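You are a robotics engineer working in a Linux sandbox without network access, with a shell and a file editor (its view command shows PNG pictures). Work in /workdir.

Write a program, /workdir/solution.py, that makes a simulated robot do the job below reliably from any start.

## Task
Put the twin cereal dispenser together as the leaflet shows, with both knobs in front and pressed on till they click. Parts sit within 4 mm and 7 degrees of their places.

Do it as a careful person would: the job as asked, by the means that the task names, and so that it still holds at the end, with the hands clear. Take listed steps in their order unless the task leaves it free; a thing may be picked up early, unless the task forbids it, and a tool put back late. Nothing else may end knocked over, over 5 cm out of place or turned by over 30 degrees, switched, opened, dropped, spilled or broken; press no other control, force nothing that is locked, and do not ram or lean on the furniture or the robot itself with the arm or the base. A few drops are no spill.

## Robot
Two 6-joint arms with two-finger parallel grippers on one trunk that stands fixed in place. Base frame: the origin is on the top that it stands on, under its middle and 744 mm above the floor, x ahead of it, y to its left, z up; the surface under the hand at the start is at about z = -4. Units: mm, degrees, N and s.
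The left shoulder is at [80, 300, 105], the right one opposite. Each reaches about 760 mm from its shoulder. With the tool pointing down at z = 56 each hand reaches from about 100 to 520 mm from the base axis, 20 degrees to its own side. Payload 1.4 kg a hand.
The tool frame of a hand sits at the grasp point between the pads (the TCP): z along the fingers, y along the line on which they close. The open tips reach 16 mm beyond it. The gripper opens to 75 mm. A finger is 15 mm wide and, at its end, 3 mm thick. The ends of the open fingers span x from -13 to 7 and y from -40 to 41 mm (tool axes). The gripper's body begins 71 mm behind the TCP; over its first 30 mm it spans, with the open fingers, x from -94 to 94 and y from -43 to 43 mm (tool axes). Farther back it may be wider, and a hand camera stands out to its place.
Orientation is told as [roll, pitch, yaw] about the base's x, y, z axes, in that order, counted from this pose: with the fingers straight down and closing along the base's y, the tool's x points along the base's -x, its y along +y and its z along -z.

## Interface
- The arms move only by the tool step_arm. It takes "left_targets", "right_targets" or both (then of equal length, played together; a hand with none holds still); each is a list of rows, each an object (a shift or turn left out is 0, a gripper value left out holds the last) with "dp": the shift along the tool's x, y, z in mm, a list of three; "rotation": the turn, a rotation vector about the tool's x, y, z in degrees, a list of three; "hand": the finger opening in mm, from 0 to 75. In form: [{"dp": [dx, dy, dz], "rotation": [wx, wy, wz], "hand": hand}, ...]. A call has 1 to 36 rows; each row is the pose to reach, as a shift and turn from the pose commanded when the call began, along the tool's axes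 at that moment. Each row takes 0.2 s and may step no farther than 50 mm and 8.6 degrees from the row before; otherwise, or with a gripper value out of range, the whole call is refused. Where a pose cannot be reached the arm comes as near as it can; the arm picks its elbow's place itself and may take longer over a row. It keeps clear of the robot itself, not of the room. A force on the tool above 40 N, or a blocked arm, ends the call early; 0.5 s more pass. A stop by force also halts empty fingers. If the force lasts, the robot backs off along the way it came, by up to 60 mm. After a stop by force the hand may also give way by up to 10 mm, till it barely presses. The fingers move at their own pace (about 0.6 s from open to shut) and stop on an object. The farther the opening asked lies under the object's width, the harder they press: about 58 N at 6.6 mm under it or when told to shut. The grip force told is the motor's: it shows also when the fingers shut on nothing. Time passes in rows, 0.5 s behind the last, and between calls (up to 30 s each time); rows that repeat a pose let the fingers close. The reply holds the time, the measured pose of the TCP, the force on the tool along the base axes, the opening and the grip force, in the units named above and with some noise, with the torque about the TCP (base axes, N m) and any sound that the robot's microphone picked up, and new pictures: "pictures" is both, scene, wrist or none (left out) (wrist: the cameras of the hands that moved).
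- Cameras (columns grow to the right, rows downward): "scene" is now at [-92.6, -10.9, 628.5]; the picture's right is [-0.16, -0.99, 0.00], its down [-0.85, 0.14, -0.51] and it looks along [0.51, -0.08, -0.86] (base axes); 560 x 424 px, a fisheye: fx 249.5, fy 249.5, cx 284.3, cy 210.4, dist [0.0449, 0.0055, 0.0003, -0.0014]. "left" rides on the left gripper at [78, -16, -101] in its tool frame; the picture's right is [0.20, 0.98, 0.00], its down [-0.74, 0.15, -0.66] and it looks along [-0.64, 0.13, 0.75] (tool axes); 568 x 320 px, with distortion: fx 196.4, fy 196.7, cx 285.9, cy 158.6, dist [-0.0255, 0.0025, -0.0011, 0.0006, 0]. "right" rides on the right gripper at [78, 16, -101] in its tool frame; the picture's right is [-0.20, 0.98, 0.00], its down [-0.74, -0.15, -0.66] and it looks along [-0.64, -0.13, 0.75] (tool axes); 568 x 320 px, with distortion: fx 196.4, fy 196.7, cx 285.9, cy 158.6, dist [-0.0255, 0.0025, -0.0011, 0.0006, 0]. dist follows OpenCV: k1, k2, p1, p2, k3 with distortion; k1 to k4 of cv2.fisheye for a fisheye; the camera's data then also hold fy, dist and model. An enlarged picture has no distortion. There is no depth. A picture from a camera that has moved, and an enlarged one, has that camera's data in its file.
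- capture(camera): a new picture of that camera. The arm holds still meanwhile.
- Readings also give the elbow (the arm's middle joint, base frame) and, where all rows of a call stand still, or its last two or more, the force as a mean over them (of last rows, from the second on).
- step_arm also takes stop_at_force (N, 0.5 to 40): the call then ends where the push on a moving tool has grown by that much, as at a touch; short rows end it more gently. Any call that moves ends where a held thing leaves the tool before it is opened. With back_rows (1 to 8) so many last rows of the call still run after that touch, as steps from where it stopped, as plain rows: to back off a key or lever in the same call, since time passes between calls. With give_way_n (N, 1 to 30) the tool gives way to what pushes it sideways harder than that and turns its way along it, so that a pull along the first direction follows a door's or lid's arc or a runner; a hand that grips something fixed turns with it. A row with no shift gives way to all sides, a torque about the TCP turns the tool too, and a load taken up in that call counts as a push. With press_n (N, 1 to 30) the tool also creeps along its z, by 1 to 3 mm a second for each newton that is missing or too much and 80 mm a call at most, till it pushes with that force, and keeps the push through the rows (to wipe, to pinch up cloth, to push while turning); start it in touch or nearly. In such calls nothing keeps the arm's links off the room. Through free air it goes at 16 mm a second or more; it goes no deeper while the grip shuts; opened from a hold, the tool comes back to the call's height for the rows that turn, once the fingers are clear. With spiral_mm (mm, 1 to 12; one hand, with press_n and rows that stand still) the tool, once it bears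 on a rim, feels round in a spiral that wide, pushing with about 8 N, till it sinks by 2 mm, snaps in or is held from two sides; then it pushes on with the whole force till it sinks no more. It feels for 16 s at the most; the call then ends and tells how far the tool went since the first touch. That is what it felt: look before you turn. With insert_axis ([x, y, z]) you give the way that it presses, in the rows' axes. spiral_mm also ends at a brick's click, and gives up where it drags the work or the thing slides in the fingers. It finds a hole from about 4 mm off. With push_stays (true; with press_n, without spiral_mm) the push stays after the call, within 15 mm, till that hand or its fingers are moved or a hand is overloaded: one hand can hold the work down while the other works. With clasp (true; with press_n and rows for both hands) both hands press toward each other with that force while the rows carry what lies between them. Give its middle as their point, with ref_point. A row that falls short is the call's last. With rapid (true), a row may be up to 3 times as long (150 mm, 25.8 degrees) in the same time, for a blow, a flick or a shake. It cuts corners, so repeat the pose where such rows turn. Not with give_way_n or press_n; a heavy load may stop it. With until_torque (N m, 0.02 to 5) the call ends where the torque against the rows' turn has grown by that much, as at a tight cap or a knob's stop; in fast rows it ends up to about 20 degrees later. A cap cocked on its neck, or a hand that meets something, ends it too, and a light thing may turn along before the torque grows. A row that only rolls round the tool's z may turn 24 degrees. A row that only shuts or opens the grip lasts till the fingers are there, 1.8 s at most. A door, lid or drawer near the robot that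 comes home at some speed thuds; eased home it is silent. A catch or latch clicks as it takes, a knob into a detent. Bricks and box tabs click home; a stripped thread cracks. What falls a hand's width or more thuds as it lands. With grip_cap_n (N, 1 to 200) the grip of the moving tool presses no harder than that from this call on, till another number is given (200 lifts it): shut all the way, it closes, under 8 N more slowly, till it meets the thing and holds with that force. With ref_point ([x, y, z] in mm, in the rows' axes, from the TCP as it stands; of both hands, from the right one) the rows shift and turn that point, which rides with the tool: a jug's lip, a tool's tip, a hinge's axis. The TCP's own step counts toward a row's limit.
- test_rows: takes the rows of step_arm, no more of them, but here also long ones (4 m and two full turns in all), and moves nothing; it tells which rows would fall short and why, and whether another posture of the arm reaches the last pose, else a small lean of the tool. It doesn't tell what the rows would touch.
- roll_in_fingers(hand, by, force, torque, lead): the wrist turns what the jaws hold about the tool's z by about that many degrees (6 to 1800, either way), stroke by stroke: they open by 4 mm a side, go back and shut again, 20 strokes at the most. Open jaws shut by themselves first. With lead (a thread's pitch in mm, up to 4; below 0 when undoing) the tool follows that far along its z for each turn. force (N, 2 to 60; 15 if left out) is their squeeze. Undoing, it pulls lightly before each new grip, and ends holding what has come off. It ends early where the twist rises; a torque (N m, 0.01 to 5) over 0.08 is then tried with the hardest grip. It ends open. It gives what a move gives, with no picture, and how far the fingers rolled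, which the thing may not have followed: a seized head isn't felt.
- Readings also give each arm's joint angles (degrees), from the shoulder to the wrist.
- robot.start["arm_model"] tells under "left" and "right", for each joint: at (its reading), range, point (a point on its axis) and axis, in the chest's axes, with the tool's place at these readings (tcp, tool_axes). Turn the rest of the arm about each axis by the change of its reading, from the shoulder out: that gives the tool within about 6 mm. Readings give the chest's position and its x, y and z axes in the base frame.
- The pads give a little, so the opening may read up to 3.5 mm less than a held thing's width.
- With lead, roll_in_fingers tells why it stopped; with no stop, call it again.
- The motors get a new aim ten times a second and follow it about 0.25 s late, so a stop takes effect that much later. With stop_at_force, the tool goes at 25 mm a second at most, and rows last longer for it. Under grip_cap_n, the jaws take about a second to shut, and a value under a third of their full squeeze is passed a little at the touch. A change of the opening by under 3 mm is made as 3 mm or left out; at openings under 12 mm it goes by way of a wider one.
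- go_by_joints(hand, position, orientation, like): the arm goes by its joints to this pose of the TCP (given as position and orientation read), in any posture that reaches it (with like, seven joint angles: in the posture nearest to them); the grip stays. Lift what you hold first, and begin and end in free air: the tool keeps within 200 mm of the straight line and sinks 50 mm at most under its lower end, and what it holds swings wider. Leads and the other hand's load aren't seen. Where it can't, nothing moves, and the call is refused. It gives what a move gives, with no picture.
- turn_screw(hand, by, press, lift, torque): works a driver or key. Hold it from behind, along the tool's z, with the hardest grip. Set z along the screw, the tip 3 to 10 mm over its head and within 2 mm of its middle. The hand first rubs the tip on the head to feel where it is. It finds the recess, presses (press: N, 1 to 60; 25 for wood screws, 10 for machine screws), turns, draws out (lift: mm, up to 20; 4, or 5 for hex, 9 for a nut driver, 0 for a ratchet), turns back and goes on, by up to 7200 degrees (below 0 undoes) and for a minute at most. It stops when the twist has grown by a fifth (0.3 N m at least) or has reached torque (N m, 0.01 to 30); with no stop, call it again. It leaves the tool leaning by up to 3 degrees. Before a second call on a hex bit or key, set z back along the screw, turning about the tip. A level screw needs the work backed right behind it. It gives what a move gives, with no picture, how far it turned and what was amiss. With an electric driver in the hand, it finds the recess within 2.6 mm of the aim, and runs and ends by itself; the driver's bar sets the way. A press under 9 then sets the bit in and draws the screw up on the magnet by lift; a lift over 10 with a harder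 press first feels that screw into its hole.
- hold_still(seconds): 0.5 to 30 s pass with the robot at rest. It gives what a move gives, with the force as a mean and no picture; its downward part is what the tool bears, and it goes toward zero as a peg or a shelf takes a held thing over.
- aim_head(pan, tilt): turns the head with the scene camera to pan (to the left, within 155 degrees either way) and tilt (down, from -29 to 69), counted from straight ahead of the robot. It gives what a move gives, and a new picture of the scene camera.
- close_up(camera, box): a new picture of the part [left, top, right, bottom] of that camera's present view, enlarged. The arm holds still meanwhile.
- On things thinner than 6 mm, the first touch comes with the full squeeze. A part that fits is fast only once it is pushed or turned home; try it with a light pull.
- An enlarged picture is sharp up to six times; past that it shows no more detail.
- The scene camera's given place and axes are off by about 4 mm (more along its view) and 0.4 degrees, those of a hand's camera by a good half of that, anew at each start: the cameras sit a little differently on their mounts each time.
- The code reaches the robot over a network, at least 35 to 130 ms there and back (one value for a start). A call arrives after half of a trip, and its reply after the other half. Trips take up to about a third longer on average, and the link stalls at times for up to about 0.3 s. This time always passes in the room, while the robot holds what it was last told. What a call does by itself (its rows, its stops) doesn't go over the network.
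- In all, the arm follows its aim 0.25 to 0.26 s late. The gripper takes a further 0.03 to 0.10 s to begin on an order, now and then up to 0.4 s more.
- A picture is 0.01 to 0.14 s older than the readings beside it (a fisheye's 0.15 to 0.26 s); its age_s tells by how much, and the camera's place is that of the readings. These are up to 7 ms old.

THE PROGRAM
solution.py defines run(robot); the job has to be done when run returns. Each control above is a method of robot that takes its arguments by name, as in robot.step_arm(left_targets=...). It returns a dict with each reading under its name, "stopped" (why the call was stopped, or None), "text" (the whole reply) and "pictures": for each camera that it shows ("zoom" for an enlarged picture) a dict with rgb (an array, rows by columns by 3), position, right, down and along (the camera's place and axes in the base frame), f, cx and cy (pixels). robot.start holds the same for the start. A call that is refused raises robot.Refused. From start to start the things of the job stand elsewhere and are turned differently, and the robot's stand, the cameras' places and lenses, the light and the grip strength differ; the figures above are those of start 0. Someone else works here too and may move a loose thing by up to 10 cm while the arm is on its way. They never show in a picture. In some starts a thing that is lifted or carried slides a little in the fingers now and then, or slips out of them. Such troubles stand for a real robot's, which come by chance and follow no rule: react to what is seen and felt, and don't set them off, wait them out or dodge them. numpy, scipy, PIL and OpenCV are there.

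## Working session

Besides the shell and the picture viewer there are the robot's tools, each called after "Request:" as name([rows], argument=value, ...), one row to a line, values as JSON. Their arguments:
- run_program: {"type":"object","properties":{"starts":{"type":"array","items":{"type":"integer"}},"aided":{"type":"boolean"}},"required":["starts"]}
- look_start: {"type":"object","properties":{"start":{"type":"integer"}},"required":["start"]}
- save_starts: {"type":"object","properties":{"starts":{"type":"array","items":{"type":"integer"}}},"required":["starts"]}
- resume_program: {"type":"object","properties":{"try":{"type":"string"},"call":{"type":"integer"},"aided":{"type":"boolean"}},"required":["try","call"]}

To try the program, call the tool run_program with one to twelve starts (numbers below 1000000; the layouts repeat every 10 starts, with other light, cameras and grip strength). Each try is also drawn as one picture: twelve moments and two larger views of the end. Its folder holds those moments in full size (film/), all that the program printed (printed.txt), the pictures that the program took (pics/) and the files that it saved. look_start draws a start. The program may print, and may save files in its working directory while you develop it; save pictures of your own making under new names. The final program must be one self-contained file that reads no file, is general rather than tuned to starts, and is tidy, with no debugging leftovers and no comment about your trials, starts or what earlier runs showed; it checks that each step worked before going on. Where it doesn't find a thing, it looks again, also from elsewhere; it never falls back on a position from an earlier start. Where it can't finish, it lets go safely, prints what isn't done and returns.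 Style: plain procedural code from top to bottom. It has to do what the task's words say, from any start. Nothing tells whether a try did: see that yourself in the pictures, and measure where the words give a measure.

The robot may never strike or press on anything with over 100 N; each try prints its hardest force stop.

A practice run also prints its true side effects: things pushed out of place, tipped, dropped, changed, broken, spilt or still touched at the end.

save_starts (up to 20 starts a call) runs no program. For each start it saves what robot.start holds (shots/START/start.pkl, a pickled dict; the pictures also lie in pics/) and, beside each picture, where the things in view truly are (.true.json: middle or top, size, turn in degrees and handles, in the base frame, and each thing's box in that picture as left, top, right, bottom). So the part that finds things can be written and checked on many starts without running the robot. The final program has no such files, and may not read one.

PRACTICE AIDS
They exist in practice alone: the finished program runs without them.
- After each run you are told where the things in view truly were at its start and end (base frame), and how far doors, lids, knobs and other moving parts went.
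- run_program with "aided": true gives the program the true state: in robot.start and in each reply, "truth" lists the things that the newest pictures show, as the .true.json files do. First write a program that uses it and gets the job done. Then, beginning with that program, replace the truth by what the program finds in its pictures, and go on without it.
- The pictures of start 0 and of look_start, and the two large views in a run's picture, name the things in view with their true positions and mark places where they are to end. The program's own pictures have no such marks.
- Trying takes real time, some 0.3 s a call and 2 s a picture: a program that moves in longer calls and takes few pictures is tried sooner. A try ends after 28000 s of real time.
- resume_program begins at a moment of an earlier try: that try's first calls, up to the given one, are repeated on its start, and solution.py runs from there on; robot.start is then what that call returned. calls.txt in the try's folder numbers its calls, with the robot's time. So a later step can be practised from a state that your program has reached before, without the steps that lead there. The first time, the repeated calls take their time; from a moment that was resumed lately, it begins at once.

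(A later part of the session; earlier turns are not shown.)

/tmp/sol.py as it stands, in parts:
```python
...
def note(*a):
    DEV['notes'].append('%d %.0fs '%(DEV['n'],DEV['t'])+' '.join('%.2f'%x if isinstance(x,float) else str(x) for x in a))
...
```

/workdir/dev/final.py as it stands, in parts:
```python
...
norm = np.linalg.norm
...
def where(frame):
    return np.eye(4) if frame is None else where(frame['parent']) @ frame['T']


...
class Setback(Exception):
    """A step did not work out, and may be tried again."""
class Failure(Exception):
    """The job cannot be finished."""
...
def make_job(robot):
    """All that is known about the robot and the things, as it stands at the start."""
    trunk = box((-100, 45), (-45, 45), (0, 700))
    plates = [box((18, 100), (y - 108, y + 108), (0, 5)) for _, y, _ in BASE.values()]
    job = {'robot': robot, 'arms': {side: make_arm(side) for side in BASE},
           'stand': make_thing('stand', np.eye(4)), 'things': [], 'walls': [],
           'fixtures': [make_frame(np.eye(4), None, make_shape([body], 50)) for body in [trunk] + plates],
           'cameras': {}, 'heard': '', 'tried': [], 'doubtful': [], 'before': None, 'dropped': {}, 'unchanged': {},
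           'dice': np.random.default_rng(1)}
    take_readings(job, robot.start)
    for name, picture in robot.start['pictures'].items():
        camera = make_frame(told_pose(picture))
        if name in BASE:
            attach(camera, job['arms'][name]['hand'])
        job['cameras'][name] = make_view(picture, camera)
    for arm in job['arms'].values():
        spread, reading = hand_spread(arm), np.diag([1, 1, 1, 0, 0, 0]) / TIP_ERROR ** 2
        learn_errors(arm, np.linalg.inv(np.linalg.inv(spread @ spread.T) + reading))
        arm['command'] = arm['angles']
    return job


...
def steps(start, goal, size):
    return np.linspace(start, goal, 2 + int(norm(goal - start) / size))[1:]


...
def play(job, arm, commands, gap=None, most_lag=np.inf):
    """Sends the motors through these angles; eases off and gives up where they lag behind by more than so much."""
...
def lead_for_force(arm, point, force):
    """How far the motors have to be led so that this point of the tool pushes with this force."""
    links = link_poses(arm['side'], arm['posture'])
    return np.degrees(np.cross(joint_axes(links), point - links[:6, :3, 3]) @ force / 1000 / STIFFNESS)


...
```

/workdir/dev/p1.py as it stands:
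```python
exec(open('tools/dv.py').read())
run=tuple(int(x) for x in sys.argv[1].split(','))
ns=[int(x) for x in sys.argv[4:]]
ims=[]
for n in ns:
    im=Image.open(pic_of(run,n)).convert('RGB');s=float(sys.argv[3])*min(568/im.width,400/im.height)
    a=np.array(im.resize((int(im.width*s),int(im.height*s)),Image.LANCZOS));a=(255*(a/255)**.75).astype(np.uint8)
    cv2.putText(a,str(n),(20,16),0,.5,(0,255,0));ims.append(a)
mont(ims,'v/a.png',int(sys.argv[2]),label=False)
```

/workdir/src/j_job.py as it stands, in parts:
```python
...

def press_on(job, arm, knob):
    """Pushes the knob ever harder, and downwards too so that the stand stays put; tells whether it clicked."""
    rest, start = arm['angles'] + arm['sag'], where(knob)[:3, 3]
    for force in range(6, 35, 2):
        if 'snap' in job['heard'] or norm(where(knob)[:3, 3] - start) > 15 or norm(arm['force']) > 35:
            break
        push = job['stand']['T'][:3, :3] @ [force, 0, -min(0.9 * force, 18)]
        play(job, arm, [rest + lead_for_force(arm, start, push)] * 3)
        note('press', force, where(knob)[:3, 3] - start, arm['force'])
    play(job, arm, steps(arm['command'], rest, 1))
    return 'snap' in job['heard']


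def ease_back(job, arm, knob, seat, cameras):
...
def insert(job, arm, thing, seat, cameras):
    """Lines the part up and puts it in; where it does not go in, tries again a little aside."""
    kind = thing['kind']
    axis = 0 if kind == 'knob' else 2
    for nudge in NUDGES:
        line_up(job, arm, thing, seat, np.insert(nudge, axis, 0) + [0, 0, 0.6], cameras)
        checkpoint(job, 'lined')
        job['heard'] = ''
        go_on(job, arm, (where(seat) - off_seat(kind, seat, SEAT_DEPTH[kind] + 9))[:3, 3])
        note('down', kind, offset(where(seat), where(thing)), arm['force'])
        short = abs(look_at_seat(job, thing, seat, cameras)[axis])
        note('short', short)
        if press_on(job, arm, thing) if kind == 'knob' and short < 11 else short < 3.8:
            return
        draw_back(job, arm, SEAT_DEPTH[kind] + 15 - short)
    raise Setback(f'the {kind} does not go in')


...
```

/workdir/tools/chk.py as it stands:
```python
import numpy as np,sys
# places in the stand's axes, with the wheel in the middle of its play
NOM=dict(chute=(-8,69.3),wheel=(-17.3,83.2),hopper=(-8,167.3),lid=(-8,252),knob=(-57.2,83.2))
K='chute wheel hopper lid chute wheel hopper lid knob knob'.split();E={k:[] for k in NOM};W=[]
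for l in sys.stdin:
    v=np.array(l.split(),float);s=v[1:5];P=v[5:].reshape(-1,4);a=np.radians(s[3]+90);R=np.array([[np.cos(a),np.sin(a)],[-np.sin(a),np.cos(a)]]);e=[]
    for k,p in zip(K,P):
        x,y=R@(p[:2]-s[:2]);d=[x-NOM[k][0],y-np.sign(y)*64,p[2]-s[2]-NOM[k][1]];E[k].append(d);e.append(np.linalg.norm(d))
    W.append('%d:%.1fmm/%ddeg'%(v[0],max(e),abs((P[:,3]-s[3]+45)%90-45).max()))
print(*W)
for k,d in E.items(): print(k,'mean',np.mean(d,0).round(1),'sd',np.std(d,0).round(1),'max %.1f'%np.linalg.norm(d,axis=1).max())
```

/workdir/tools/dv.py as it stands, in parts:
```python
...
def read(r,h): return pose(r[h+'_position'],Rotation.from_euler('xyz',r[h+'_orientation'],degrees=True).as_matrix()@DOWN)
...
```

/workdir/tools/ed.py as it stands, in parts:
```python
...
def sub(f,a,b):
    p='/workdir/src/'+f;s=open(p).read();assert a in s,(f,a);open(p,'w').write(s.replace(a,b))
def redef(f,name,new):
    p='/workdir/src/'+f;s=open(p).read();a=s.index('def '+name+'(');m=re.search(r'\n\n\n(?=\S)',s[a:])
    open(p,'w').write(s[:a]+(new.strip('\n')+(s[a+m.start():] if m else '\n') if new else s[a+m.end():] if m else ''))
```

View /workdir/runs/058_start928/film.png

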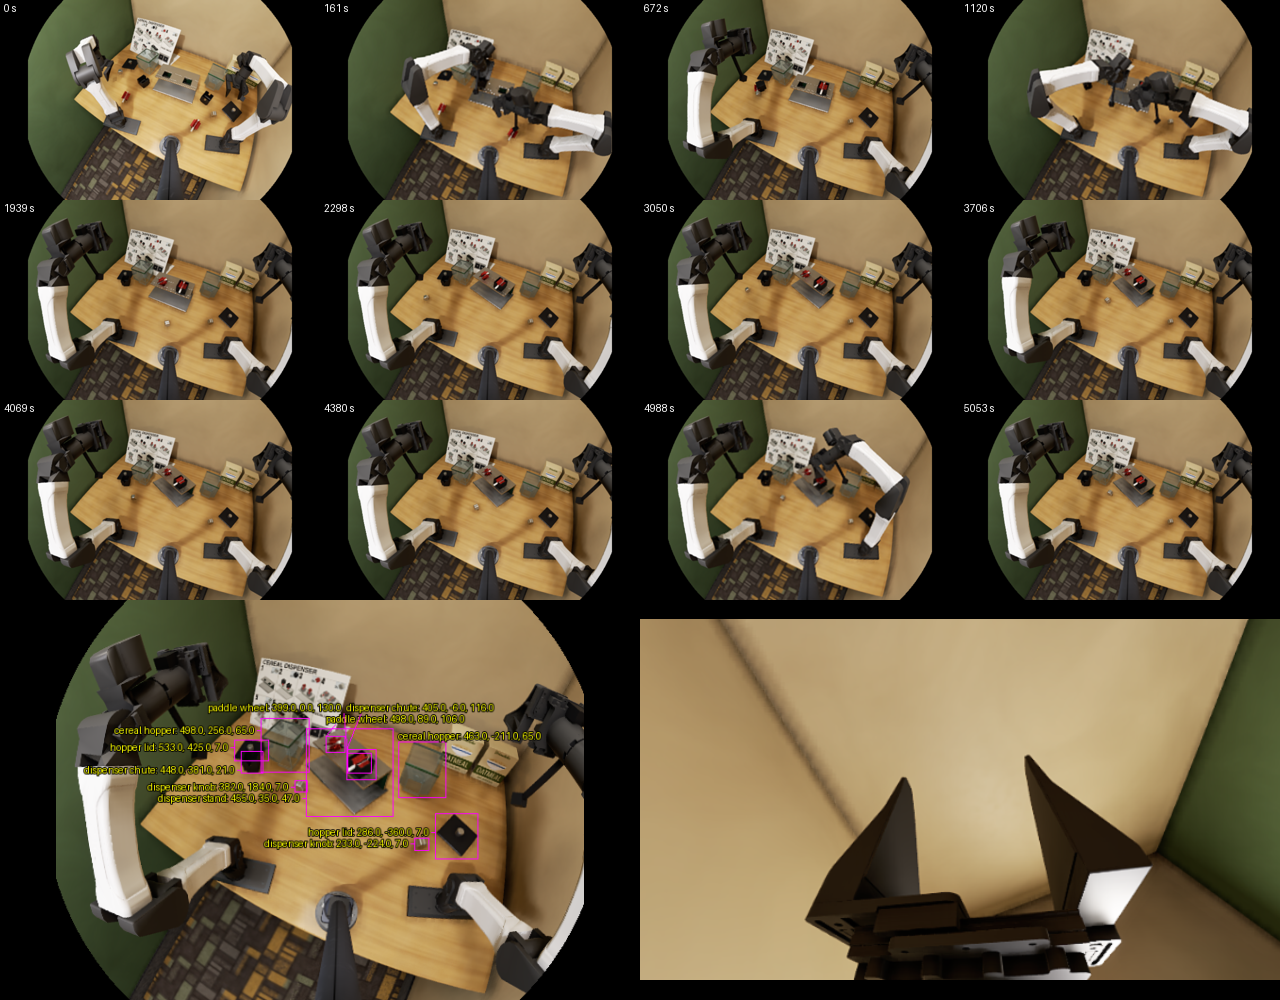

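```bash
cd /workdir; grep hold_still runs/058_start928/calls.txt | awk '{printf "%s:%d ",$1,$2}'; echo; n=$(grep hold_still runs/058_start928/calls.txt | head -1 | cut -d' ' -f1); m=$(grep hold_still runs/058_start928/calls.txt | sed -n 3p | cut -d' ' -f1); awk -v a=$((n-25)) -v b=$((m+16)) '$1>=a && $1<=b {printf "%s:%s:%s ", $1,int($2),substr($4,1,4)}' runs/058_start928/calls.txt | cut -c1-5000 | fold -w 220
cat > /tmp/ends058.txt <<'E'
920 382 75 56 -99 384 140 125 -99 374 141 139 -99 385 139 223 -99 385 140 307 -99 365 13 125 -99 357 15 139 -98 365 14 223 -99 365 14 308 -99 335 147 139 -99 317 21 139 -98
921 370 101 54 -86 358 164 123 -87 350 163 137 -87 359 164 221 -87 359 164 306 -87 367 36 123 -85 358 35 137 -85 367 37 221 -85 368 37 306 -85 310 161 137 -87 318 32 137 -85
922 383 61 51 -96 383 126 120 -96 374 127 134 -96 383 126 218 -96 383 126 303 -96 368 -2 120 -96 360 -1 134 -96 367 -2 218 -97 367 -1 303 -97 334 131 134 -96 320 4 134 -96
923 412 86 52 -93 408 151 122 -93 399 152 135 -94 408 152 220 -93 409 152 304 -93 401 23 122 -92 392 24 135 -92 402 22 220 -92 403 22 304 -92 359 155 135 -94 352 25 135 -92
926 332 109 53 -102 338 173 123 -102 328 175 136 -103 338 173 221 -102 339 173 305 -102 311 48 123 -103 304 50 136 -104 311 48 221 -103 312 48 305 -103 289 184 136 -103 266 59 136 -104
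927 382 61 52 -104 390 125 121 -105 381 127 135 -106 391 125 219 -105 391 126 304 -105 358 1 121 -104 350 4 135 -103 358 1 219 -103 358 2 304 -103 342 138 135 -106 311 12 135 -103
929 391 188 54 -86 378 251 124 -87 370 251 138 -88 379 251 222 -87 379 252 306 -87 388 123 124 -86 379 123 138 -85 388 123 222 -86 389 124 306 -86 330 250 138 -88 339 119 138 -85
E
echo; python3 tools/chk.py < /tmp/ends058.txt | head -1
```

```text
295:471 359:581 405:624 570:793 665:914 962:1385 1304:1902 1406:2070 1514:2248 1658:2476 1972:2917 2159:3252 2436:3657 2655:3991 2873:4309 3117:4657 3325:4958 3369:5047 
270:432:clos 271:433:clos 272:433:clos 273:433:clos 274:433:clos 275:433:test 276:433:capt 277:439:step 278:439:clos 279:439:capt 280:442:step 281:442:clos 282:445:step 283:448:step 284:448:clos 285:451:step 286:453:step
 287:453:clos 288:455:step 289:457:step 290:459:step 291:461:step 292:463:step 293:463:clos 294:468:step 295:471:hold 296:472:step 297:474:step 298:478:step 299:479:go_b 300:479:clos 301:479:clos 302:479:clos 303:479:clo
s 304:479:clos 305:479:clos 306:480:capt 307:480:clos 308:480:clos 309:480:clos 310:496:clos 311:505:test 312:505:capt 313:510:step 314:514:step 315:514:clos 316:515:capt 317:517:step 318:517:clos 319:520:step 320:520:cl
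os 321:522:step 322:524:step 323:524:clos 324:530:step 325:535:step 326:541:step 327:541:capt 328:541:clos 329:541:clos 330:545:step 331:547:step 332:547:capt 333:547:clos 334:547:clos 335:551:step 336:553:step 337:555:s
tep 338:555:capt 339:555:clos 340:555:clos 341:559:step 342:559:capt 343:559:clos 344:559:clos 345:564:step 346:564:capt 347:564:clos 348:564:clos 349:568:step 350:569:step 351:570:step 352:571:step 353:573:step 354:574:
step 355:575:step 356:576:step 357:577:step 358:579:step 359:581:hold 360:583:step 361:583:clos 362:583:test 363:584:test 364:584:test 365:584:test 366:584:test 367:584:test 368:584:test 369:585:test 370:585:test 371:585
:test 372:585:test 373:585:test 374:585:test 375:585:test 376:585:test 377:585:test 378:586:test 379:586:test 380:586:test 381:586:test 382:586:test 383:586:test 384:586:test 385:586:test 386:586:test 387:587:test 388:58
7:test 389:587:test 390:587:test 391:587:test 392:594:step 393:598:step 394:599:go_b 395:599:capt 396:602:step 397:604:step 398:606:step 399:609:step 400:611:step 401:614:step 402:617:step 403:619:step 404:622:step 405:6
24:hold 406:624:clos 407:624:test 408:625:test 409:625:test 410:625:test 411:625:test 412:625:test 413:625:test 414:625:test 415:625:test 416:625:test 417:625:test 418:625:test 419:626:test 420:626:test 421:626:test 

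920:2.2mm/1deg 921:1.8mm/1deg 922:1.6mm/1deg 923:2.4mm/1deg 926:3.3mm/2deg 927:1.6mm/2deg 929:2.3mm/2deg
```

```bash
cd /workdir; python3 dev/p1.py 58,928 4 0.7 310 323 328 339 346 347 348 361 395 406 $(awk '$1>440 && $1<570 && $4=="close_up" {print $1}' runs/058_start928/calls.txt | awk 'NR%9==0' | head -6)
```

```text
(no output)
```

View /workdir/v/a.png

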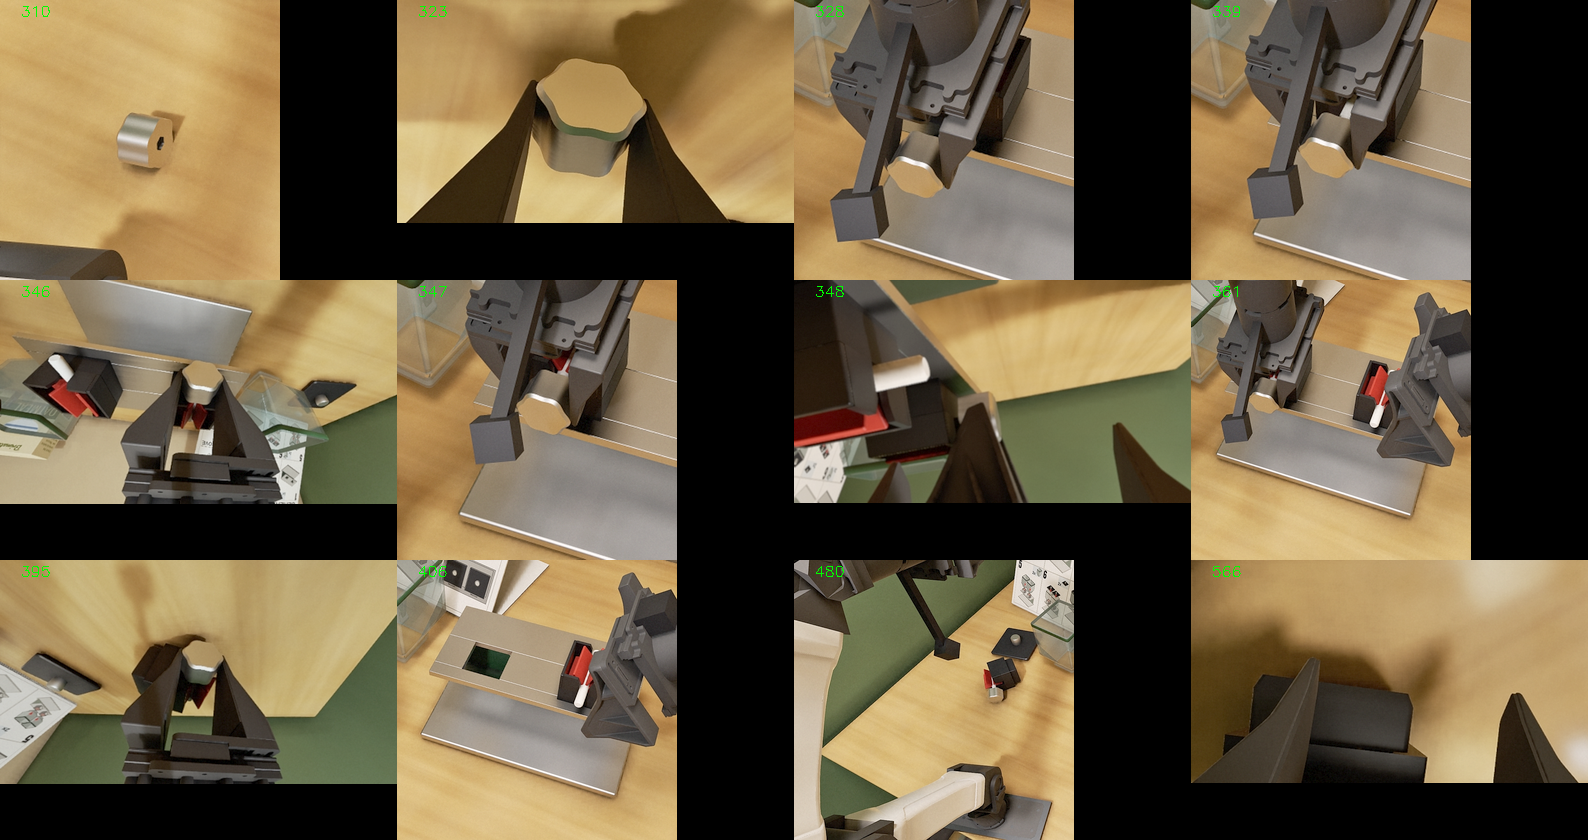

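```bash
cd /workdir && python3 - <<'E'
exec(open('tools/ed.py').read())
redef('j_job.py','press_on','''def press_on(job, arm, knob):
    """Pushes the knob ever harder, and downwards too so that the stand stays put; tells whether it clicked."""
    rest, start = arm['angles'] + arm['sag'], where(knob)[:3, 3]
    with contextlib.suppress(Setback):
        for force in range(6, 35, 2):
            if 'snap' in job['heard'] or norm(where(knob)[:3, 3] - start) > 15 or norm(arm['force']) > 35:
                break
            push = job['stand']['T'][:3, :3] @ [force, 0, -min(0.9 * force, 18)]
            play(job, arm, [rest + lead_for_force(arm, start, push)] * 3)
            note('press', force, where(knob)[:3, 3] - start, arm['force'])
    play(job, arm, steps(arm['command'], rest, 1))
    return 'snap' in job['heard']
''')
sub('j_job.py',"""    raise Setback(f'the {kind} does not go in')
""","""    job['misfits'].append(kind)
    if job['misfits'].count(kind) == 3:
        raise Failure(f'a {kind} does not go in')
    raise Setback(f'the {kind} does not go in')
""")
sub('f_robot.py',"           'dice': np.random.default_rng(1)}","           'misfits': [], 'dice': np.random.default_rng(1)}")
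E
python3 tools/final.py && cp dev/final.py solution.py && awk 'length>120' solution.py; python3 /tmp/unused.py; grep -n "note(\|checkpoint\|truth\|open(" solution.py; grep -n "^class \|^Failure\|^Setback" -A1 solution.py; diff /tmp/solution_056.py solution.py | grep -c '^[<>]'; cp solution.py /tmp/solution_059.py
```

```text
513:class Setback(Exception):
514-    """A step did not work out, and may be tried again."""
--
517:class Failure(Exception):
518-    """The job cannot be finished."""
16
```

Request:
run_program(starts=[930,931,932,933,935,936,937,938,939,940,941])

```text
start 930: the program ran to its end; ended at 1071 s after 769 calls; force stops 0; side effects: none; picture: runs/059_start930/film.png
truly, at the start (base frame, mm): dispenser stand middle [381.0, 75.0, 52.0], turned -99.0 degrees; dispenser chute middle [241.0, 307.0, 27.0], turned -138.0 degrees; paddle wheel middle [259.0, 401.0, 16.0], turned -76.0 degrees; cereal hopper middle [442.0, 312.0, 71.0], turned -94.0 degrees; hopper lid middle [459.0, 490.0, 12.0], turned -101.0 degrees; dispenser chute middle [140.0, 16.0, 27.0], turned -61.0 degrees; paddle wheel middle [222.0, -106.0, 16.0], turned -116.0 degrees; cereal hopper middle [389.0, -148.0, 71.0], turned -110.0 degrees; hopper lid middle [394.0, -343.0, 12.0], turned -85.0 degrees; dispenser knob middle [306.0, 492.0, 12.0], turned -114.0 degrees; dispenser knob middle [233.0, -220.0, 12.0], turned -130.0 degrees; oatmeal box middle [639.0, -340.0, 81.0], turned -102.0 degrees; oatmeal box middle [609.0, -487.0, 81.0], turned -102.0 degrees; cereal dispenser leaflet middle [694.0, 391.0, 128.0], turned -100.0 degrees
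truly, at the end (base frame, mm): dispenser stand middle [382.0, 75.0, 52.0], turned -99.0 degrees; dispenser chute middle [384.0, 139.0, 122.0], turned -99.0 degrees; paddle wheel middle [375.0, 140.0, 136.0], turned -100.0 degrees; cereal hopper middle [384.0, 139.0, 220.0], turned -99.0 degrees; hopper lid middle [384.0, 139.0, 304.0], turned -99.0 degrees; dispenser chute middle [364.0, 13.0, 122.0], turned -99.0 degrees; paddle wheel middle [356.0, 14.0, 136.0], turned -100.0 degrees; cereal hopper middle [364.0, 13.0, 220.0], turned -99.0 degrees; hopper lid middle [363.0, 12.0, 304.0], turned -99.0 degrees; dispenser knob middle [336.0, 147.0, 136.0], turned -100.0 degrees; dispenser knob middle [316.0, 21.0, 136.0], turned -100.0 degrees

start 931: the program ran to its end; ended at 1095 s after 732 calls; force stops 0; side effects: none; picture: runs/059_start931/film.png
truly, at the start (base frame, mm): dispenser stand middle [370.0, 101.0, 47.0], turned -86.0 degrees; dispenser chute middle [172.0, 202.0, 21.0], turned -105.0 degrees; paddle wheel middle [248.0, 323.0, 11.0], turned -106.0 degrees; cereal hopper middle [398.0, 322.0, 65.0], turned -88.0 degrees; hopper lid middle [380.0, 520.0, 7.0], turned -95.0 degrees; dispenser chute middle [226.0, -50.0, 21.0], turned -79.0 degrees; paddle wheel middle [269.0, -184.0, 11.0], turned -116.0 degrees; cereal hopper middle [451.0, -122.0, 65.0], turned -84.0 degrees; hopper lid middle [517.0, -274.0, 7.0], turned -57.0 degrees; dispenser knob middle [128.0, 442.0, 7.0], turned -88.0 degrees; dispenser knob middle [393.0, -330.0, 7.0], turned -89.0 degrees; cereal dispenser leaflet middle [634.0, 403.0, 123.0], turned -87.0 degrees; oatmeal box middle [733.0, -233.0, 75.0], turned -88.0 degrees; oatmeal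 box middle [739.0, -383.0, 75.0], turned -88.0 degrees
truly, at the end (base frame, mm): dispenser stand middle [370.0, 101.0, 47.0], turned -86.0 degrees; dispenser chute middle [359.0, 164.0, 116.0], turned -87.0 degrees; paddle wheel middle [350.0, 163.0, 130.0], turned -87.0 degrees; cereal hopper middle [359.0, 164.0, 214.0], turned -87.0 degrees; hopper lid middle [359.0, 164.0, 299.0], turned -87.0 degrees; dispenser chute middle [367.0, 36.0, 116.0], turned -86.0 degrees; paddle wheel middle [361.0, 36.0, 130.0], turned -86.0 degrees; cereal hopper middle [367.0, 37.0, 214.0], turned -86.0 degrees; hopper lid middle [367.0, 38.0, 299.0], turned -86.0 degrees; dispenser knob middle [310.0, 161.0, 130.0], turned -87.0 degrees; dispenser knob middle [321.0, 33.0, 130.0], turned -86.0 degrees
Trying again: the left arm stopped: out of reach.

start 932: the program ran to its end; ended at 1485 s after 1288 calls; force stops 0; side effects: none; picture: runs/059_start932/film.png
truly, at the start (base frame, mm): dispenser stand middle [383.0, 61.0, 57.0], turned -96.0 degrees; dispenser chute middle [233.0, 219.0, 31.0], turned -79.0 degrees; paddle wheel middle [359.0, 329.0, 21.0], turned -69.0 degrees; cereal hopper middle [528.0, 256.0, 75.0], turned -116.0 degrees; hopper lid middle [548.0, 442.0, 17.0], turned -130.0 degrees; dispenser chute middle [189.0, -77.0, 31.0], turned -110.0 degrees; paddle wheel middle [154.0, -149.0, 21.0], turned -103.0 degrees; cereal hopper middle [363.0, -173.0, 75.0], turned -115.0 degrees; hopper lid middle [314.0, -322.0, 17.0], turned -101.0 degrees; dispenser knob middle [350.0, 422.0, 16.0], turned -102.0 degrees; dispenser knob middle [114.0, -204.0, 16.0], turned -94.0 degrees; oatmeal box middle [637.0, -375.0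, 85.0], turned -105.0 degrees; oatmeal box middle [598.0, -520.0, 85.0], turned -105.0 degrees; cereal dispenser leaflet middle [741.0, 307.0, 133.0], turned -102.0 degrees
truly, at the end (base frame, mm): dispenser stand middle [383.0, 61.0, 57.0], turned -96.0 degrees; dispenser chute middle [382.0, 125.0, 126.0], turned -96.0 degrees; paddle wheel middle [374.0, 125.0, 140.0], turned -97.0 degrees; cereal hopper middle [382.0, 125.0, 224.0], turned -96.0 degrees; hopper lid middle [382.0, 125.0, 309.0], turned -96.0 degrees; dispenser chute middle [368.0, -2.0, 126.0], turned -96.0 degrees; paddle wheel middle [359.0, -1.0, 140.0], turned -95.0 degrees; cereal hopper middle [367.0, -1.0, 224.0], turned -96.0 degrees; hopper lid middle [367.0, 0.0, 309.0], turned -96.0 degrees; dispenser knob middle [334.0, 130.0, 140.0], turned 83.0 degrees; dispenser knob middle [319.0, 3.0, 140.0], turned -95.0 degrees
Trying again: the left arm stopped: stopped in row 11 (left hand): the held thing left the tool; the commanded pose is now the measured one.
Trying again: the left arm stopped: stopped in row 23 (left hand): the held thing left the tool; the commanded pose is now the measured one.

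start 933: the program ran to its end; ended at 1127 s after 791 calls; force stops 0; side effects: none; picture: runs/059_start933/film.png
truly, at the start (base frame, mm): dispenser stand middle [412.0, 86.0, 52.0], turned -93.0 degrees; dispenser chute middle [219.0, 258.0, 26.0], turned -70.0 degrees; paddle wheel middle [206.0, 374.0, 16.0], turned -62.0 degrees; cereal hopper middle [429.0, 331.0, 70.0], turned -81.0 degrees; hopper lid middle [411.0, 514.0, 12.0], turned -100.0 degrees; dispenser chute middle [185.0, -42.0, 26.0], turned -92.0 degrees; paddle wheel middle [247.0, -131.0, 16.0], turned -61.0 degrees; cereal hopper middle [390.0, -141.0, 70.0], turned -97.0 degrees; hopper lid middle [440.0, -295.0, 12.0], turned -115.0 degrees; dispenser knob middle [315.0, 370.0, 12.0], turned -84.0 degrees; dispenser knob middle [319.0, -311.0, 12.0], turned -67.0 degrees; oatmeal box middle [704.0, -270.0, 80.0], turned -91.0 degrees; oatmeal box middle [702.0, -420.0, 80.0], turned -91.0 degrees; cereal dispenser leaflet middle [657.0, 467.0, 128.0], turned -94.0 degrees
truly, at the end (base frame, mm): dispenser stand middle [412.0, 86.0, 52.0], turned -93.0 degrees; dispenser chute middle [408.0, 151.0, 121.0], turned -93.0 degrees; paddle wheel middle [399.0, 151.0, 135.0], turned -94.0 degrees; cereal hopper middle [408.0, 151.0, 219.0], turned -93.0 degrees; hopper lid middle [409.0, 152.0, 304.0], turned -93.0 degrees; dispenser chute middle [401.0, 23.0, 121.0], turned -92.0 degrees; paddle wheel middle [394.0, 24.0, 135.0], turned -92.0 degrees; cereal hopper middle [401.0, 24.0, 219.0], turned -92.0 degrees; hopper lid middle [402.0, 24.0, 304.0], turned -92.0 degrees; dispenser knob middle [359.0, 154.0, 135.0], turned -94.0 degrees; dispenser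 knob middle [354.0, 25.0, 135.0], turned -92.0 degrees

start 935: the program ran to its end; ended at 1265 s after 1057 calls; force stops 0; side effects: none; picture: runs/059_start935/film.png
truly, at the start (base frame, mm): dispenser stand middle [399.0, 96.0, 51.0], turned -77.0 degrees; dispenser chute middle [170.0, 224.0, 26.0], turned -108.0 degrees; paddle wheel middle [203.0, 334.0, 16.0], turned -88.0 degrees; cereal hopper middle [390.0, 318.0, 70.0], turned -73.0 degrees; hopper lid middle [359.0, 466.0, 11.0], turned -59.0 degrees; dispenser chute middle [246.0, -1.0, 26.0], turned -104.0 degrees; paddle wheel middle [243.0, -167.0, 16.0], turned -64.0 degrees; cereal hopper middle [450.0, -134.0, 70.0], turned -77.0 degrees; hopper lid middle [529.0, -263.0, 11.0], turned -74.0 degrees; dispenser knob middle [182.0, 461.0, 11.0], turned -92.0 degrees; dispenser knob middle [265.0, -244.0, 11.0], turned -79.0 degrees; cereal dispenser leaflet middle [580.0, 472.0, 128.0], turned -77.0 degrees; oatmeal box middle [763.0, -218.0, 80.0], turned -81.0 degrees; oatmeal box middle [787.0, -366.0, 80.0], turned -81.0 degrees
truly, at the end (base frame, mm): dispenser stand middle [399.0, 96.0, 51.0], turned -77.0 degrees; dispenser chute middle [376.0, 157.0, 121.0], turned -77.0 degrees; paddle wheel middle [368.0, 155.0, 135.0], turned -78.0 degrees; cereal hopper middle [376.0, 157.0, 219.0], turned -77.0 degrees; hopper lid middle [376.0, 157.0, 303.0], turned -77.0 degrees; dispenser chute middle [406.0, 32.0, 121.0], turned -77.0 degrees; paddle wheel middle [397.0, 31.0, 135.0], turned -77.0 degrees; cereal hopper middle [406.0, 33.0, 219.0], turned -77.0 degrees; hopper lid middle [406.0, 32.0, 303.0], turned -77.0 degrees; dispenser knob middle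 [329.0, 147.0, 135.0], turned -78.0 degrees; dispenser knob middle [358.0, 21.0, 135.0], turned -77.0 degrees
Trying again: a hopper is not where it was.

start 936: the program ran to its end; ended at 1256 s after 969 calls; force stops 0; side effects: none; picture: runs/059_start936/film.png
truly, at the start (base frame, mm): dispenser stand middle [410.0, 60.0, 51.0], turned -103.0 degrees; dispenser chute middle [289.0, 212.0, 26.0], turned -133.0 degrees; paddle wheel middle [229.0, 370.0, 16.0], turned -110.0 degrees; cereal hopper middle [465.0, 280.0, 70.0], turned -95.0 degrees; hopper lid middle [524.0, 464.0, 11.0], turned -108.0 degrees; dispenser chute middle [186.0, -85.0, 26.0], turned -55.0 degrees; paddle wheel middle [281.0, -162.0, 16.0], turned -124.0 degrees; cereal hopper middle [430.0, -169.0, 70.0], turned -110.0 degrees; hopper lid middle [339.0, -338.0, 11.0], turned -78.0 degrees; dispenser knob middle [381.0, 493.0, 11.0], turned -105.0 degrees; dispenser knob middle [173.0, -264.0, 11.0], turned -98.0 degrees; oatmeal box middle [668.0, -346.0, 80.0], turned -101.0 degrees; oatmeal box middle [639.0, -493.0, 80.0], turned -101.0 degrees; cereal dispenser leaflet middle [700.0, 330.0, 128.0], turned -103.0 degrees
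truly, at the end (base frame, mm): dispenser stand middle [410.0, 60.0, 51.0], turned -103.0 degrees; dispenser chute middle [416.0, 124.0, 121.0], turned -104.0 degrees; paddle wheel middle [409.0, 126.0, 135.0], turned -104.0 degrees; cereal hopper middle [417.0, 124.0, 219.0], turned -104.0 degrees; hopper lid middle [417.0, 125.0, 303.0], turned -104.0 degrees; dispenser chute middle [387.0, -1.0, 121.0], turned -105.0 degrees; paddle wheel middle [379.0, 2.0, 135.0], turned -105.0 degrees; cereal hopper middle [388.0, 0.0, 219.0], turned -105.0 degrees; hopper lid middle [389.0, 0.0, 303.0], turned -105.0 degrees; dispenser knob middle [370.0, 136.0, 135.0], turned -104.0 degrees; dispenser knob middle [340.0, 12.0, 135.0], turned 75.0 degrees
Trying again: the right arm stopped: stopped in row 10 (right hand): the held thing left the tool; the commanded pose is now the measured one.
Trying again: the right arm stopped: stopped in row 7 (right hand): the held thing left the tool; the commanded pose is now the measured one.

start 937: the program ran to its end; ended at 1032 s after 684 calls; force stops 0; side effects: none; picture: runs/059_start937/film.png
truly, at the start (base frame, mm): dispenser stand middle [382.0, 61.0, 47.0], turned -104.0 degrees; dispenser chute middle [201.0, 240.0, 21.0], turned -132.0 degrees; paddle wheel middle [318.0, 347.0, 11.0], turned -98.0 degrees; cereal hopper middle [446.0, 271.0, 65.0], turned -103.0 degrees; hopper lid middle [475.0, 455.0, 7.0], turned -111.0 degrees; dispenser chute middle [230.0, -123.0, 21.0], turned -50.0 degrees; paddle wheel middle [211.0, -215.0, 11.0], turned -84.0 degrees; cereal hopper middle [430.0, -174.0, 65.0], turned -109.0 degrees; hopper lid middle [394.0, -357.0, 7.0], turned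 -122.0 degrees; dispenser knob middle [368.0, 426.0, 7.0], turned -92.0 degrees; dispenser knob middle [224.0, -306.0, 7.0], turned -125.0 degrees; oatmeal box middle [666.0, -344.0, 75.0], turned -99.0 degrees; oatmeal box middle [643.0, -492.0, 75.0], turned -99.0 degrees
truly, at the end (base frame, mm): dispenser stand middle [382.0, 61.0, 47.0], turned -104.0 degrees; dispenser chute middle [391.0, 125.0, 116.0], turned -104.0 degrees; paddle wheel middle [382.0, 127.0, 130.0], turned -104.0 degrees; cereal hopper middle [391.0, 125.0, 214.0], turned -104.0 degrees; hopper lid middle [391.0, 126.0, 299.0], turned -104.0 degrees; dispenser chute middle [359.0, 1.0, 116.0], turned -104.0 degrees; paddle wheel middle [350.0, 3.0, 130.0], turned -102.0 degrees; cereal hopper middle [360.0, 1.0, 214.0], turned -104.0 degrees; hopper lid middle [359.0, 2.0, 299.0], turned -104.0 degrees; dispenser knob middle [343.0, 137.0, 130.0], turned -104.0 degrees; dispenser knob middle [311.0, 12.0, 130.0], turned -102.0 degrees

start 938: the program ran to its end; ended at 1148 s after 880 calls; force stops 0; side effects: none; picture: runs/059_start938/film.png
truly, at the start (base frame, mm): dispenser stand middle [380.0, 36.0, 48.0], turned -100.0 degrees; dispenser chute middle [357.0, 251.0, 23.0], turned -123.0 degrees; paddle wheel middle [225.0, 333.0, 13.0], turned -94.0 degrees; cereal hopper middle [497.0, 258.0, 67.0], turned -111.0 degrees; hopper lid middle [533.0, 425.0, 8.0], turned -94.0 degrees; dispenser chute middle [323.0, -166.0, 23.0], turned -121.0 degrees; paddle wheel middle [138.0, -113.0, 13.0], turned -115.0 degrees; cereal hopper middle [463.0, -211.0, 67.0], turned -108.0 degrees; hopper lid middle [286.0, -360.0, 8.0], turned -132.0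 degrees; dispenser knob middle [425.0, 466.0, 8.0], turned -68.0 degrees; dispenser knob middle [233.0, -224.0, 8.0], turned -77.0 degrees; oatmeal box middle [623.0, -393.0, 77.0], turned -105.0 degrees; oatmeal box middle [584.0, -538.0, 77.0], turned -105.0 degrees
truly, at the end (base frame, mm): dispenser stand middle [380.0, 36.0, 48.0], turned -100.0 degrees; dispenser chute middle [383.0, 100.0, 118.0], turned -101.0 degrees; paddle wheel middle [374.0, 101.0, 132.0], turned -101.0 degrees; cereal hopper middle [384.0, 100.0, 216.0], turned -101.0 degrees; hopper lid middle [383.0, 101.0, 300.0], turned -101.0 degrees; dispenser chute middle [361.0, -26.0, 118.0], turned -99.0 degrees; paddle wheel middle [353.0, -24.0, 132.0], turned -99.0 degrees; cereal hopper middle [361.0, -26.0, 216.0], turned -99.0 degrees; hopper lid middle [361.0, -25.0, 300.0], turned -99.0 degrees; dispenser knob middle [334.0, 109.0, 132.0], turned -101.0 degrees; dispenser knob middle [313.0, -18.0, 132.0], turned -99.0 degrees
Trying again: the right arm stopped: out of reach.

start 939: the program ran to its end; ended at 1419 s after 1212 calls; force stops 0; side effects: none; picture: runs/059_start939/film.png
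truly, at the start (base frame, mm): dispenser stand middle [391.0, 188.0, 53.0], turned -86.0 degrees; dispenser chute middle [161.0, 310.0, 27.0], turned -84.0 degrees; paddle wheel middle [223.0, 415.0, 17.0], turned -69.0 degrees; cereal hopper middle [377.0, 408.0, 71.0], turned -78.0 degrees; hopper lid middle [364.0, 608.0, 13.0], turned -128.0 degrees; dispenser chute middle [127.0, 39.0, 27.0], turned -61.0 degrees; paddle wheel middle [192.0, -97.0, 17.0], turned -89.0 degrees; cereal hopper middle [387.0, -34.0, 71.0], turned -85.0 degrees; hopper lid middle [365.0, -169.0, 13.0], turned -91.0 degrees; dispenser knob middle [188.0, 527.0, 12.0], turned -56.0 degrees; dispenser knob middle [266.0, -185.0, 12.0], turned -67.0 degrees; oatmeal box middle [694.0, -302.0, 81.0], turned -87.0 degrees; oatmeal box middle [685.0, -152.0, 81.0], turned -87.0 degrees; cereal dispenser leaflet middle [589.0, 461.0, 129.0], turned -81.0 degrees
truly, at the end (base frame, mm): dispenser stand middle [391.0, 188.0, 53.0], turned -86.0 degrees; dispenser chute middle [379.0, 252.0, 122.0], turned -87.0 degrees; paddle wheel middle [370.0, 251.0, 136.0], turned -87.0 degrees; cereal hopper middle [380.0, 252.0, 220.0], turned -87.0 degrees; hopper lid middle [380.0, 252.0, 305.0], turned -87.0 degrees; dispenser chute middle [387.0, 123.0, 122.0], turned -86.0 degrees; paddle wheel middle [377.0, 122.0, 136.0], turned -86.0 degrees; cereal hopper middle [387.0, 124.0, 220.0], turned 4.0 degrees; hopper lid middle [386.0, 124.0, 305.0], turned -86.0 degrees; dispenser knob middle [330.0, 249.0, 136.0], turned -87.0 degrees; dispenser knob middle [337.0, 119.0, 136.0], turned -86.0 degrees
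Trying again: the left arm stopped: stopped in row 11 (left hand): the held thing left the tool; the commanded pose is now the measured one.
Trying again: the left arm stopped: stopped in row 8 (left hand): the held thing left the tool; the commanded pose is now the measured one.

start 940: the program ran to its end; ended at 1286 s after 819 calls; force stops 0; side effects: none; picture: runs/059_start940/film.png
truly, at the start (base frame, mm): dispenser stand middle [381.0, 75.0, 55.0], turned -99.0 degrees; dispenser chute middle [241.0, 307.0, 29.0], turned -138.0 degrees; paddle wheel middle [259.0, 401.0, 19.0], turned -76.0 degrees; cereal hopper middle [442.0, 312.0, 73.0], turned -94.0 degrees; hopper lid middle [459.0, 490.0, 15.0], turned -101.0 degrees; dispenser chute middle [140.0, 16.0, 29.0], turned -61.0 degrees; paddle wheel middle [222.0, -106.0, 19.0], turned -116.0 degrees; cereal hopper middle [389.0, -148.0, 73.0], turned -110.0 degrees; hopper lid middle [394.0, -343.0, 15.0], turned -85.0 degrees; dispenser knob middle [306.0, 492.0, 15.0], turned -114.0 degrees; dispenser knob middle [233.0, -220.0, 15.0], turned -130.0 degrees; oatmeal box middle [639.0, -340.0, 83.0], turned -102.0 degrees; oatmeal box middle [609.0, -487.0, 83.0], turned -102.0 degrees; cereal dispenser leaflet middle [694.0, 391.0, 131.0], turned -100.0 degrees
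truly, at the end (base frame, mm): dispenser stand middle [382.0, 75.0, 55.0], turned -99.0 degrees; dispenser chute middle [383.0, 139.0, 124.0], turned -100.0 degrees; paddle wheel middle [374.0, 140.0, 138.0], turned -100.0 degrees; cereal hopper middle [384.0, 139.0, 222.0], turned -100.0 degrees; hopper lid middle [384.0, 139.0, 307.0], turned -100.0 degrees; dispenser chute middle [364.0, 13.0, 124.0], turned -100.0 degrees; paddle wheel middle [356.0, 15.0, 138.0], turned -100.0 degrees; cereal hopper middle [364.0, 13.0, 222.0], turned -100.0 degrees; hopper lid middle [364.0, 13.0, 307.0], turned -100.0 degrees; dispenser knob middle [335.0, 147.0, 138.0], turned -100.0 degrees; dispenser knob middle [316.0, 21.0, 138.0], turned -100.0 degrees
Trying again: a knob is not where it was.

start 941: the program ran to its end; ended at 1293 s after 823 calls; force stops 0; side effects: none; picture: runs/059_start941/film.png
truly, at the start (base frame, mm): dispenser stand middle [370.0, 101.0, 49.0], turned -86.0 degrees; dispenser chute middle [172.0, 202.0, 24.0], turned -105.0 degrees; paddle wheel middle [248.0, 323.0, 14.0], turned -106.0 degrees; cereal hopper middle [398.0, 322.0, 68.0], turned -88.0 degrees; hopper lid middle [380.0, 520.0, 9.0], turned -95.0 degrees; dispenser chute middle [226.0, -50.0, 24.0], turned -79.0 degrees; paddle wheel middle [269.0, -184.0, 14.0], turned -116.0 degrees; cereal hopper middle [451.0, -122.0, 68.0], turned -84.0 degrees; hopper lid middle [517.0, -274.0, 9.0], turned -57.0 degrees; dispenser knob middle [128.0, 442.0, 9.0], turned -88.0 degrees; dispenser knob middle [393.0, -330.0, 9.0], turned -89.0 degrees; cereal dispenser leaflet middle [634.0, 403.0, 125.0], turned -87.0 degrees; oatmeal box middle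 [733.0, -233.0, 78.0], turned -88.0 degrees; oatmeal box middle [739.0, -383.0, 78.0], turned -88.0 degrees
truly, at the end (base frame, mm): dispenser stand middle [370.0, 101.0, 49.0], turned -86.0 degrees; dispenser chute middle [358.0, 164.0, 119.0], turned -87.0 degrees; paddle wheel middle [350.0, 163.0, 133.0], turned -87.0 degrees; cereal hopper middle [359.0, 163.0, 217.0], turned -87.0 degrees; hopper lid middle [359.0, 164.0, 301.0], turned -87.0 degrees; dispenser chute middle [366.0, 36.0, 119.0], turned -86.0 degrees; paddle wheel middle [357.0, 35.0, 133.0], turned -86.0 degrees; cereal hopper middle [366.0, 37.0, 217.0], turned -86.0 degrees; hopper lid middle [366.0, 37.0, 301.0], turned -86.0 degrees; dispenser knob middle [310.0, 161.0, 133.0], turned -87.0 degrees; dispenser knob middle [317.0, 32.0, 133.0], turned -86.0 degrees
Trying again: a chute is not where it was.
Trying again: the right arm stopped: stopped in row 9 (right hand): the held thing left the tool; the commanded pose is now the measured one.
```

```bash
cd /workdir && cmp solution.py /tmp/solution_059.py && echo same && wc -l solution.py && echo "931 370 101 47 -86 359 164 116 -87 350 163 130 -87 359 164 214 -87 359 164 299 -87 367 36 116 -86 361 36 130 -86 367 37 214 -86 367 38 299 -86 310 161 130 -87 321 33 130 -86" | python3 tools/chk.py; cat tools/chk.py; ls runs | tail -15; ls runs/059_start932
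```

```text
same
1944 solution.py
931:3.8mm/1deg
chute mean [ 0.9 -0.5 -0.3] sd [0.5 0.1 0. ] max 1.5
wheel mean [ 2.7 -0.5 -0.2] sd [1.1 0.3 0. ] max 3.8
hopper mean [ 1.  -0.  -0.3] sd [0.4 0.4 0. ] max 1.5
lid mean [1.  0.5 0. ] sd [0.4 0.9 0. ] max 1.5
knob mean [ 2.6 -0.2 -0.2] sd [1.  0.2 0. ] max 3.6
import numpy as np,sys
# places in the stand's axes, with the wheel in the middle of its play
NOM=dict(chute=(-8,69.3),wheel=(-17.3,83.2),hopper=(-8,167.3),lid=(-8,252),knob=(-57.2,83.2))
K='chute wheel hopper lid chute wheel hopper lid knob knob'.split();E={k:[] for k in NOM};W=[]
for l in sys.stdin:
    v=np.array(l.split(),float);s=v[1:5];P=v[5:].reshape(-1,4);a=np.radians(s[3]+90);R=np.array([[np.cos(a),np.sin(a)],[-np.sin(a),np.cos(a)]]);e=[]
    for k,p in zip(K,P):
        x,y=R@(p[:2]-s[:2]);d=[x-NOM[k][0],y-np.sign(y)*64,p[2]-s[2]-NOM[k][1]];E[k].append(d);e.append(np.linalg.norm(d))
    W.append('%d:%.1fmm/%ddeg'%(v[0],max(e),abs((P[:,3]-s[3]+45)%90-45).max()))
print(*W)
for k,d in E.items(): print(k,'mean',np.mean(d,0).round(1),'sd',np.std(d,0).round(1),'max %.1f'%np.linalg.norm(d,axis=1).max())
058_start926
058_start927
058_start928
058_start929
059_start930
059_start931
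059_start932
059_start933
059_start935
059_start936
059_start937
059_start938
059_start939
059_start940
059_start941
calls.txt
film
film.png
pics
printed.txt
solution.py
```

View /workdir/runs/059_start932/film.png

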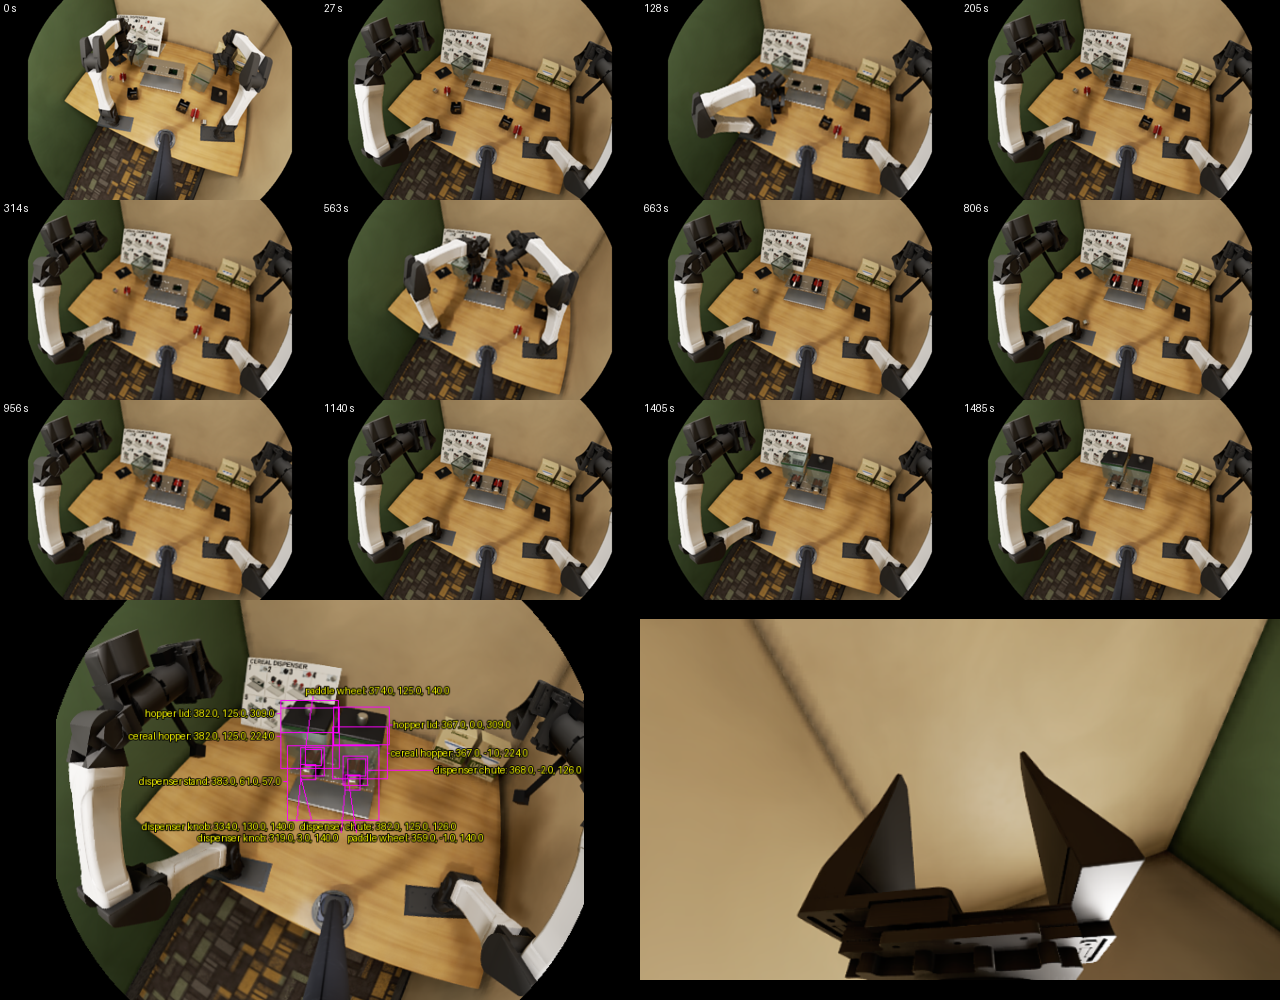

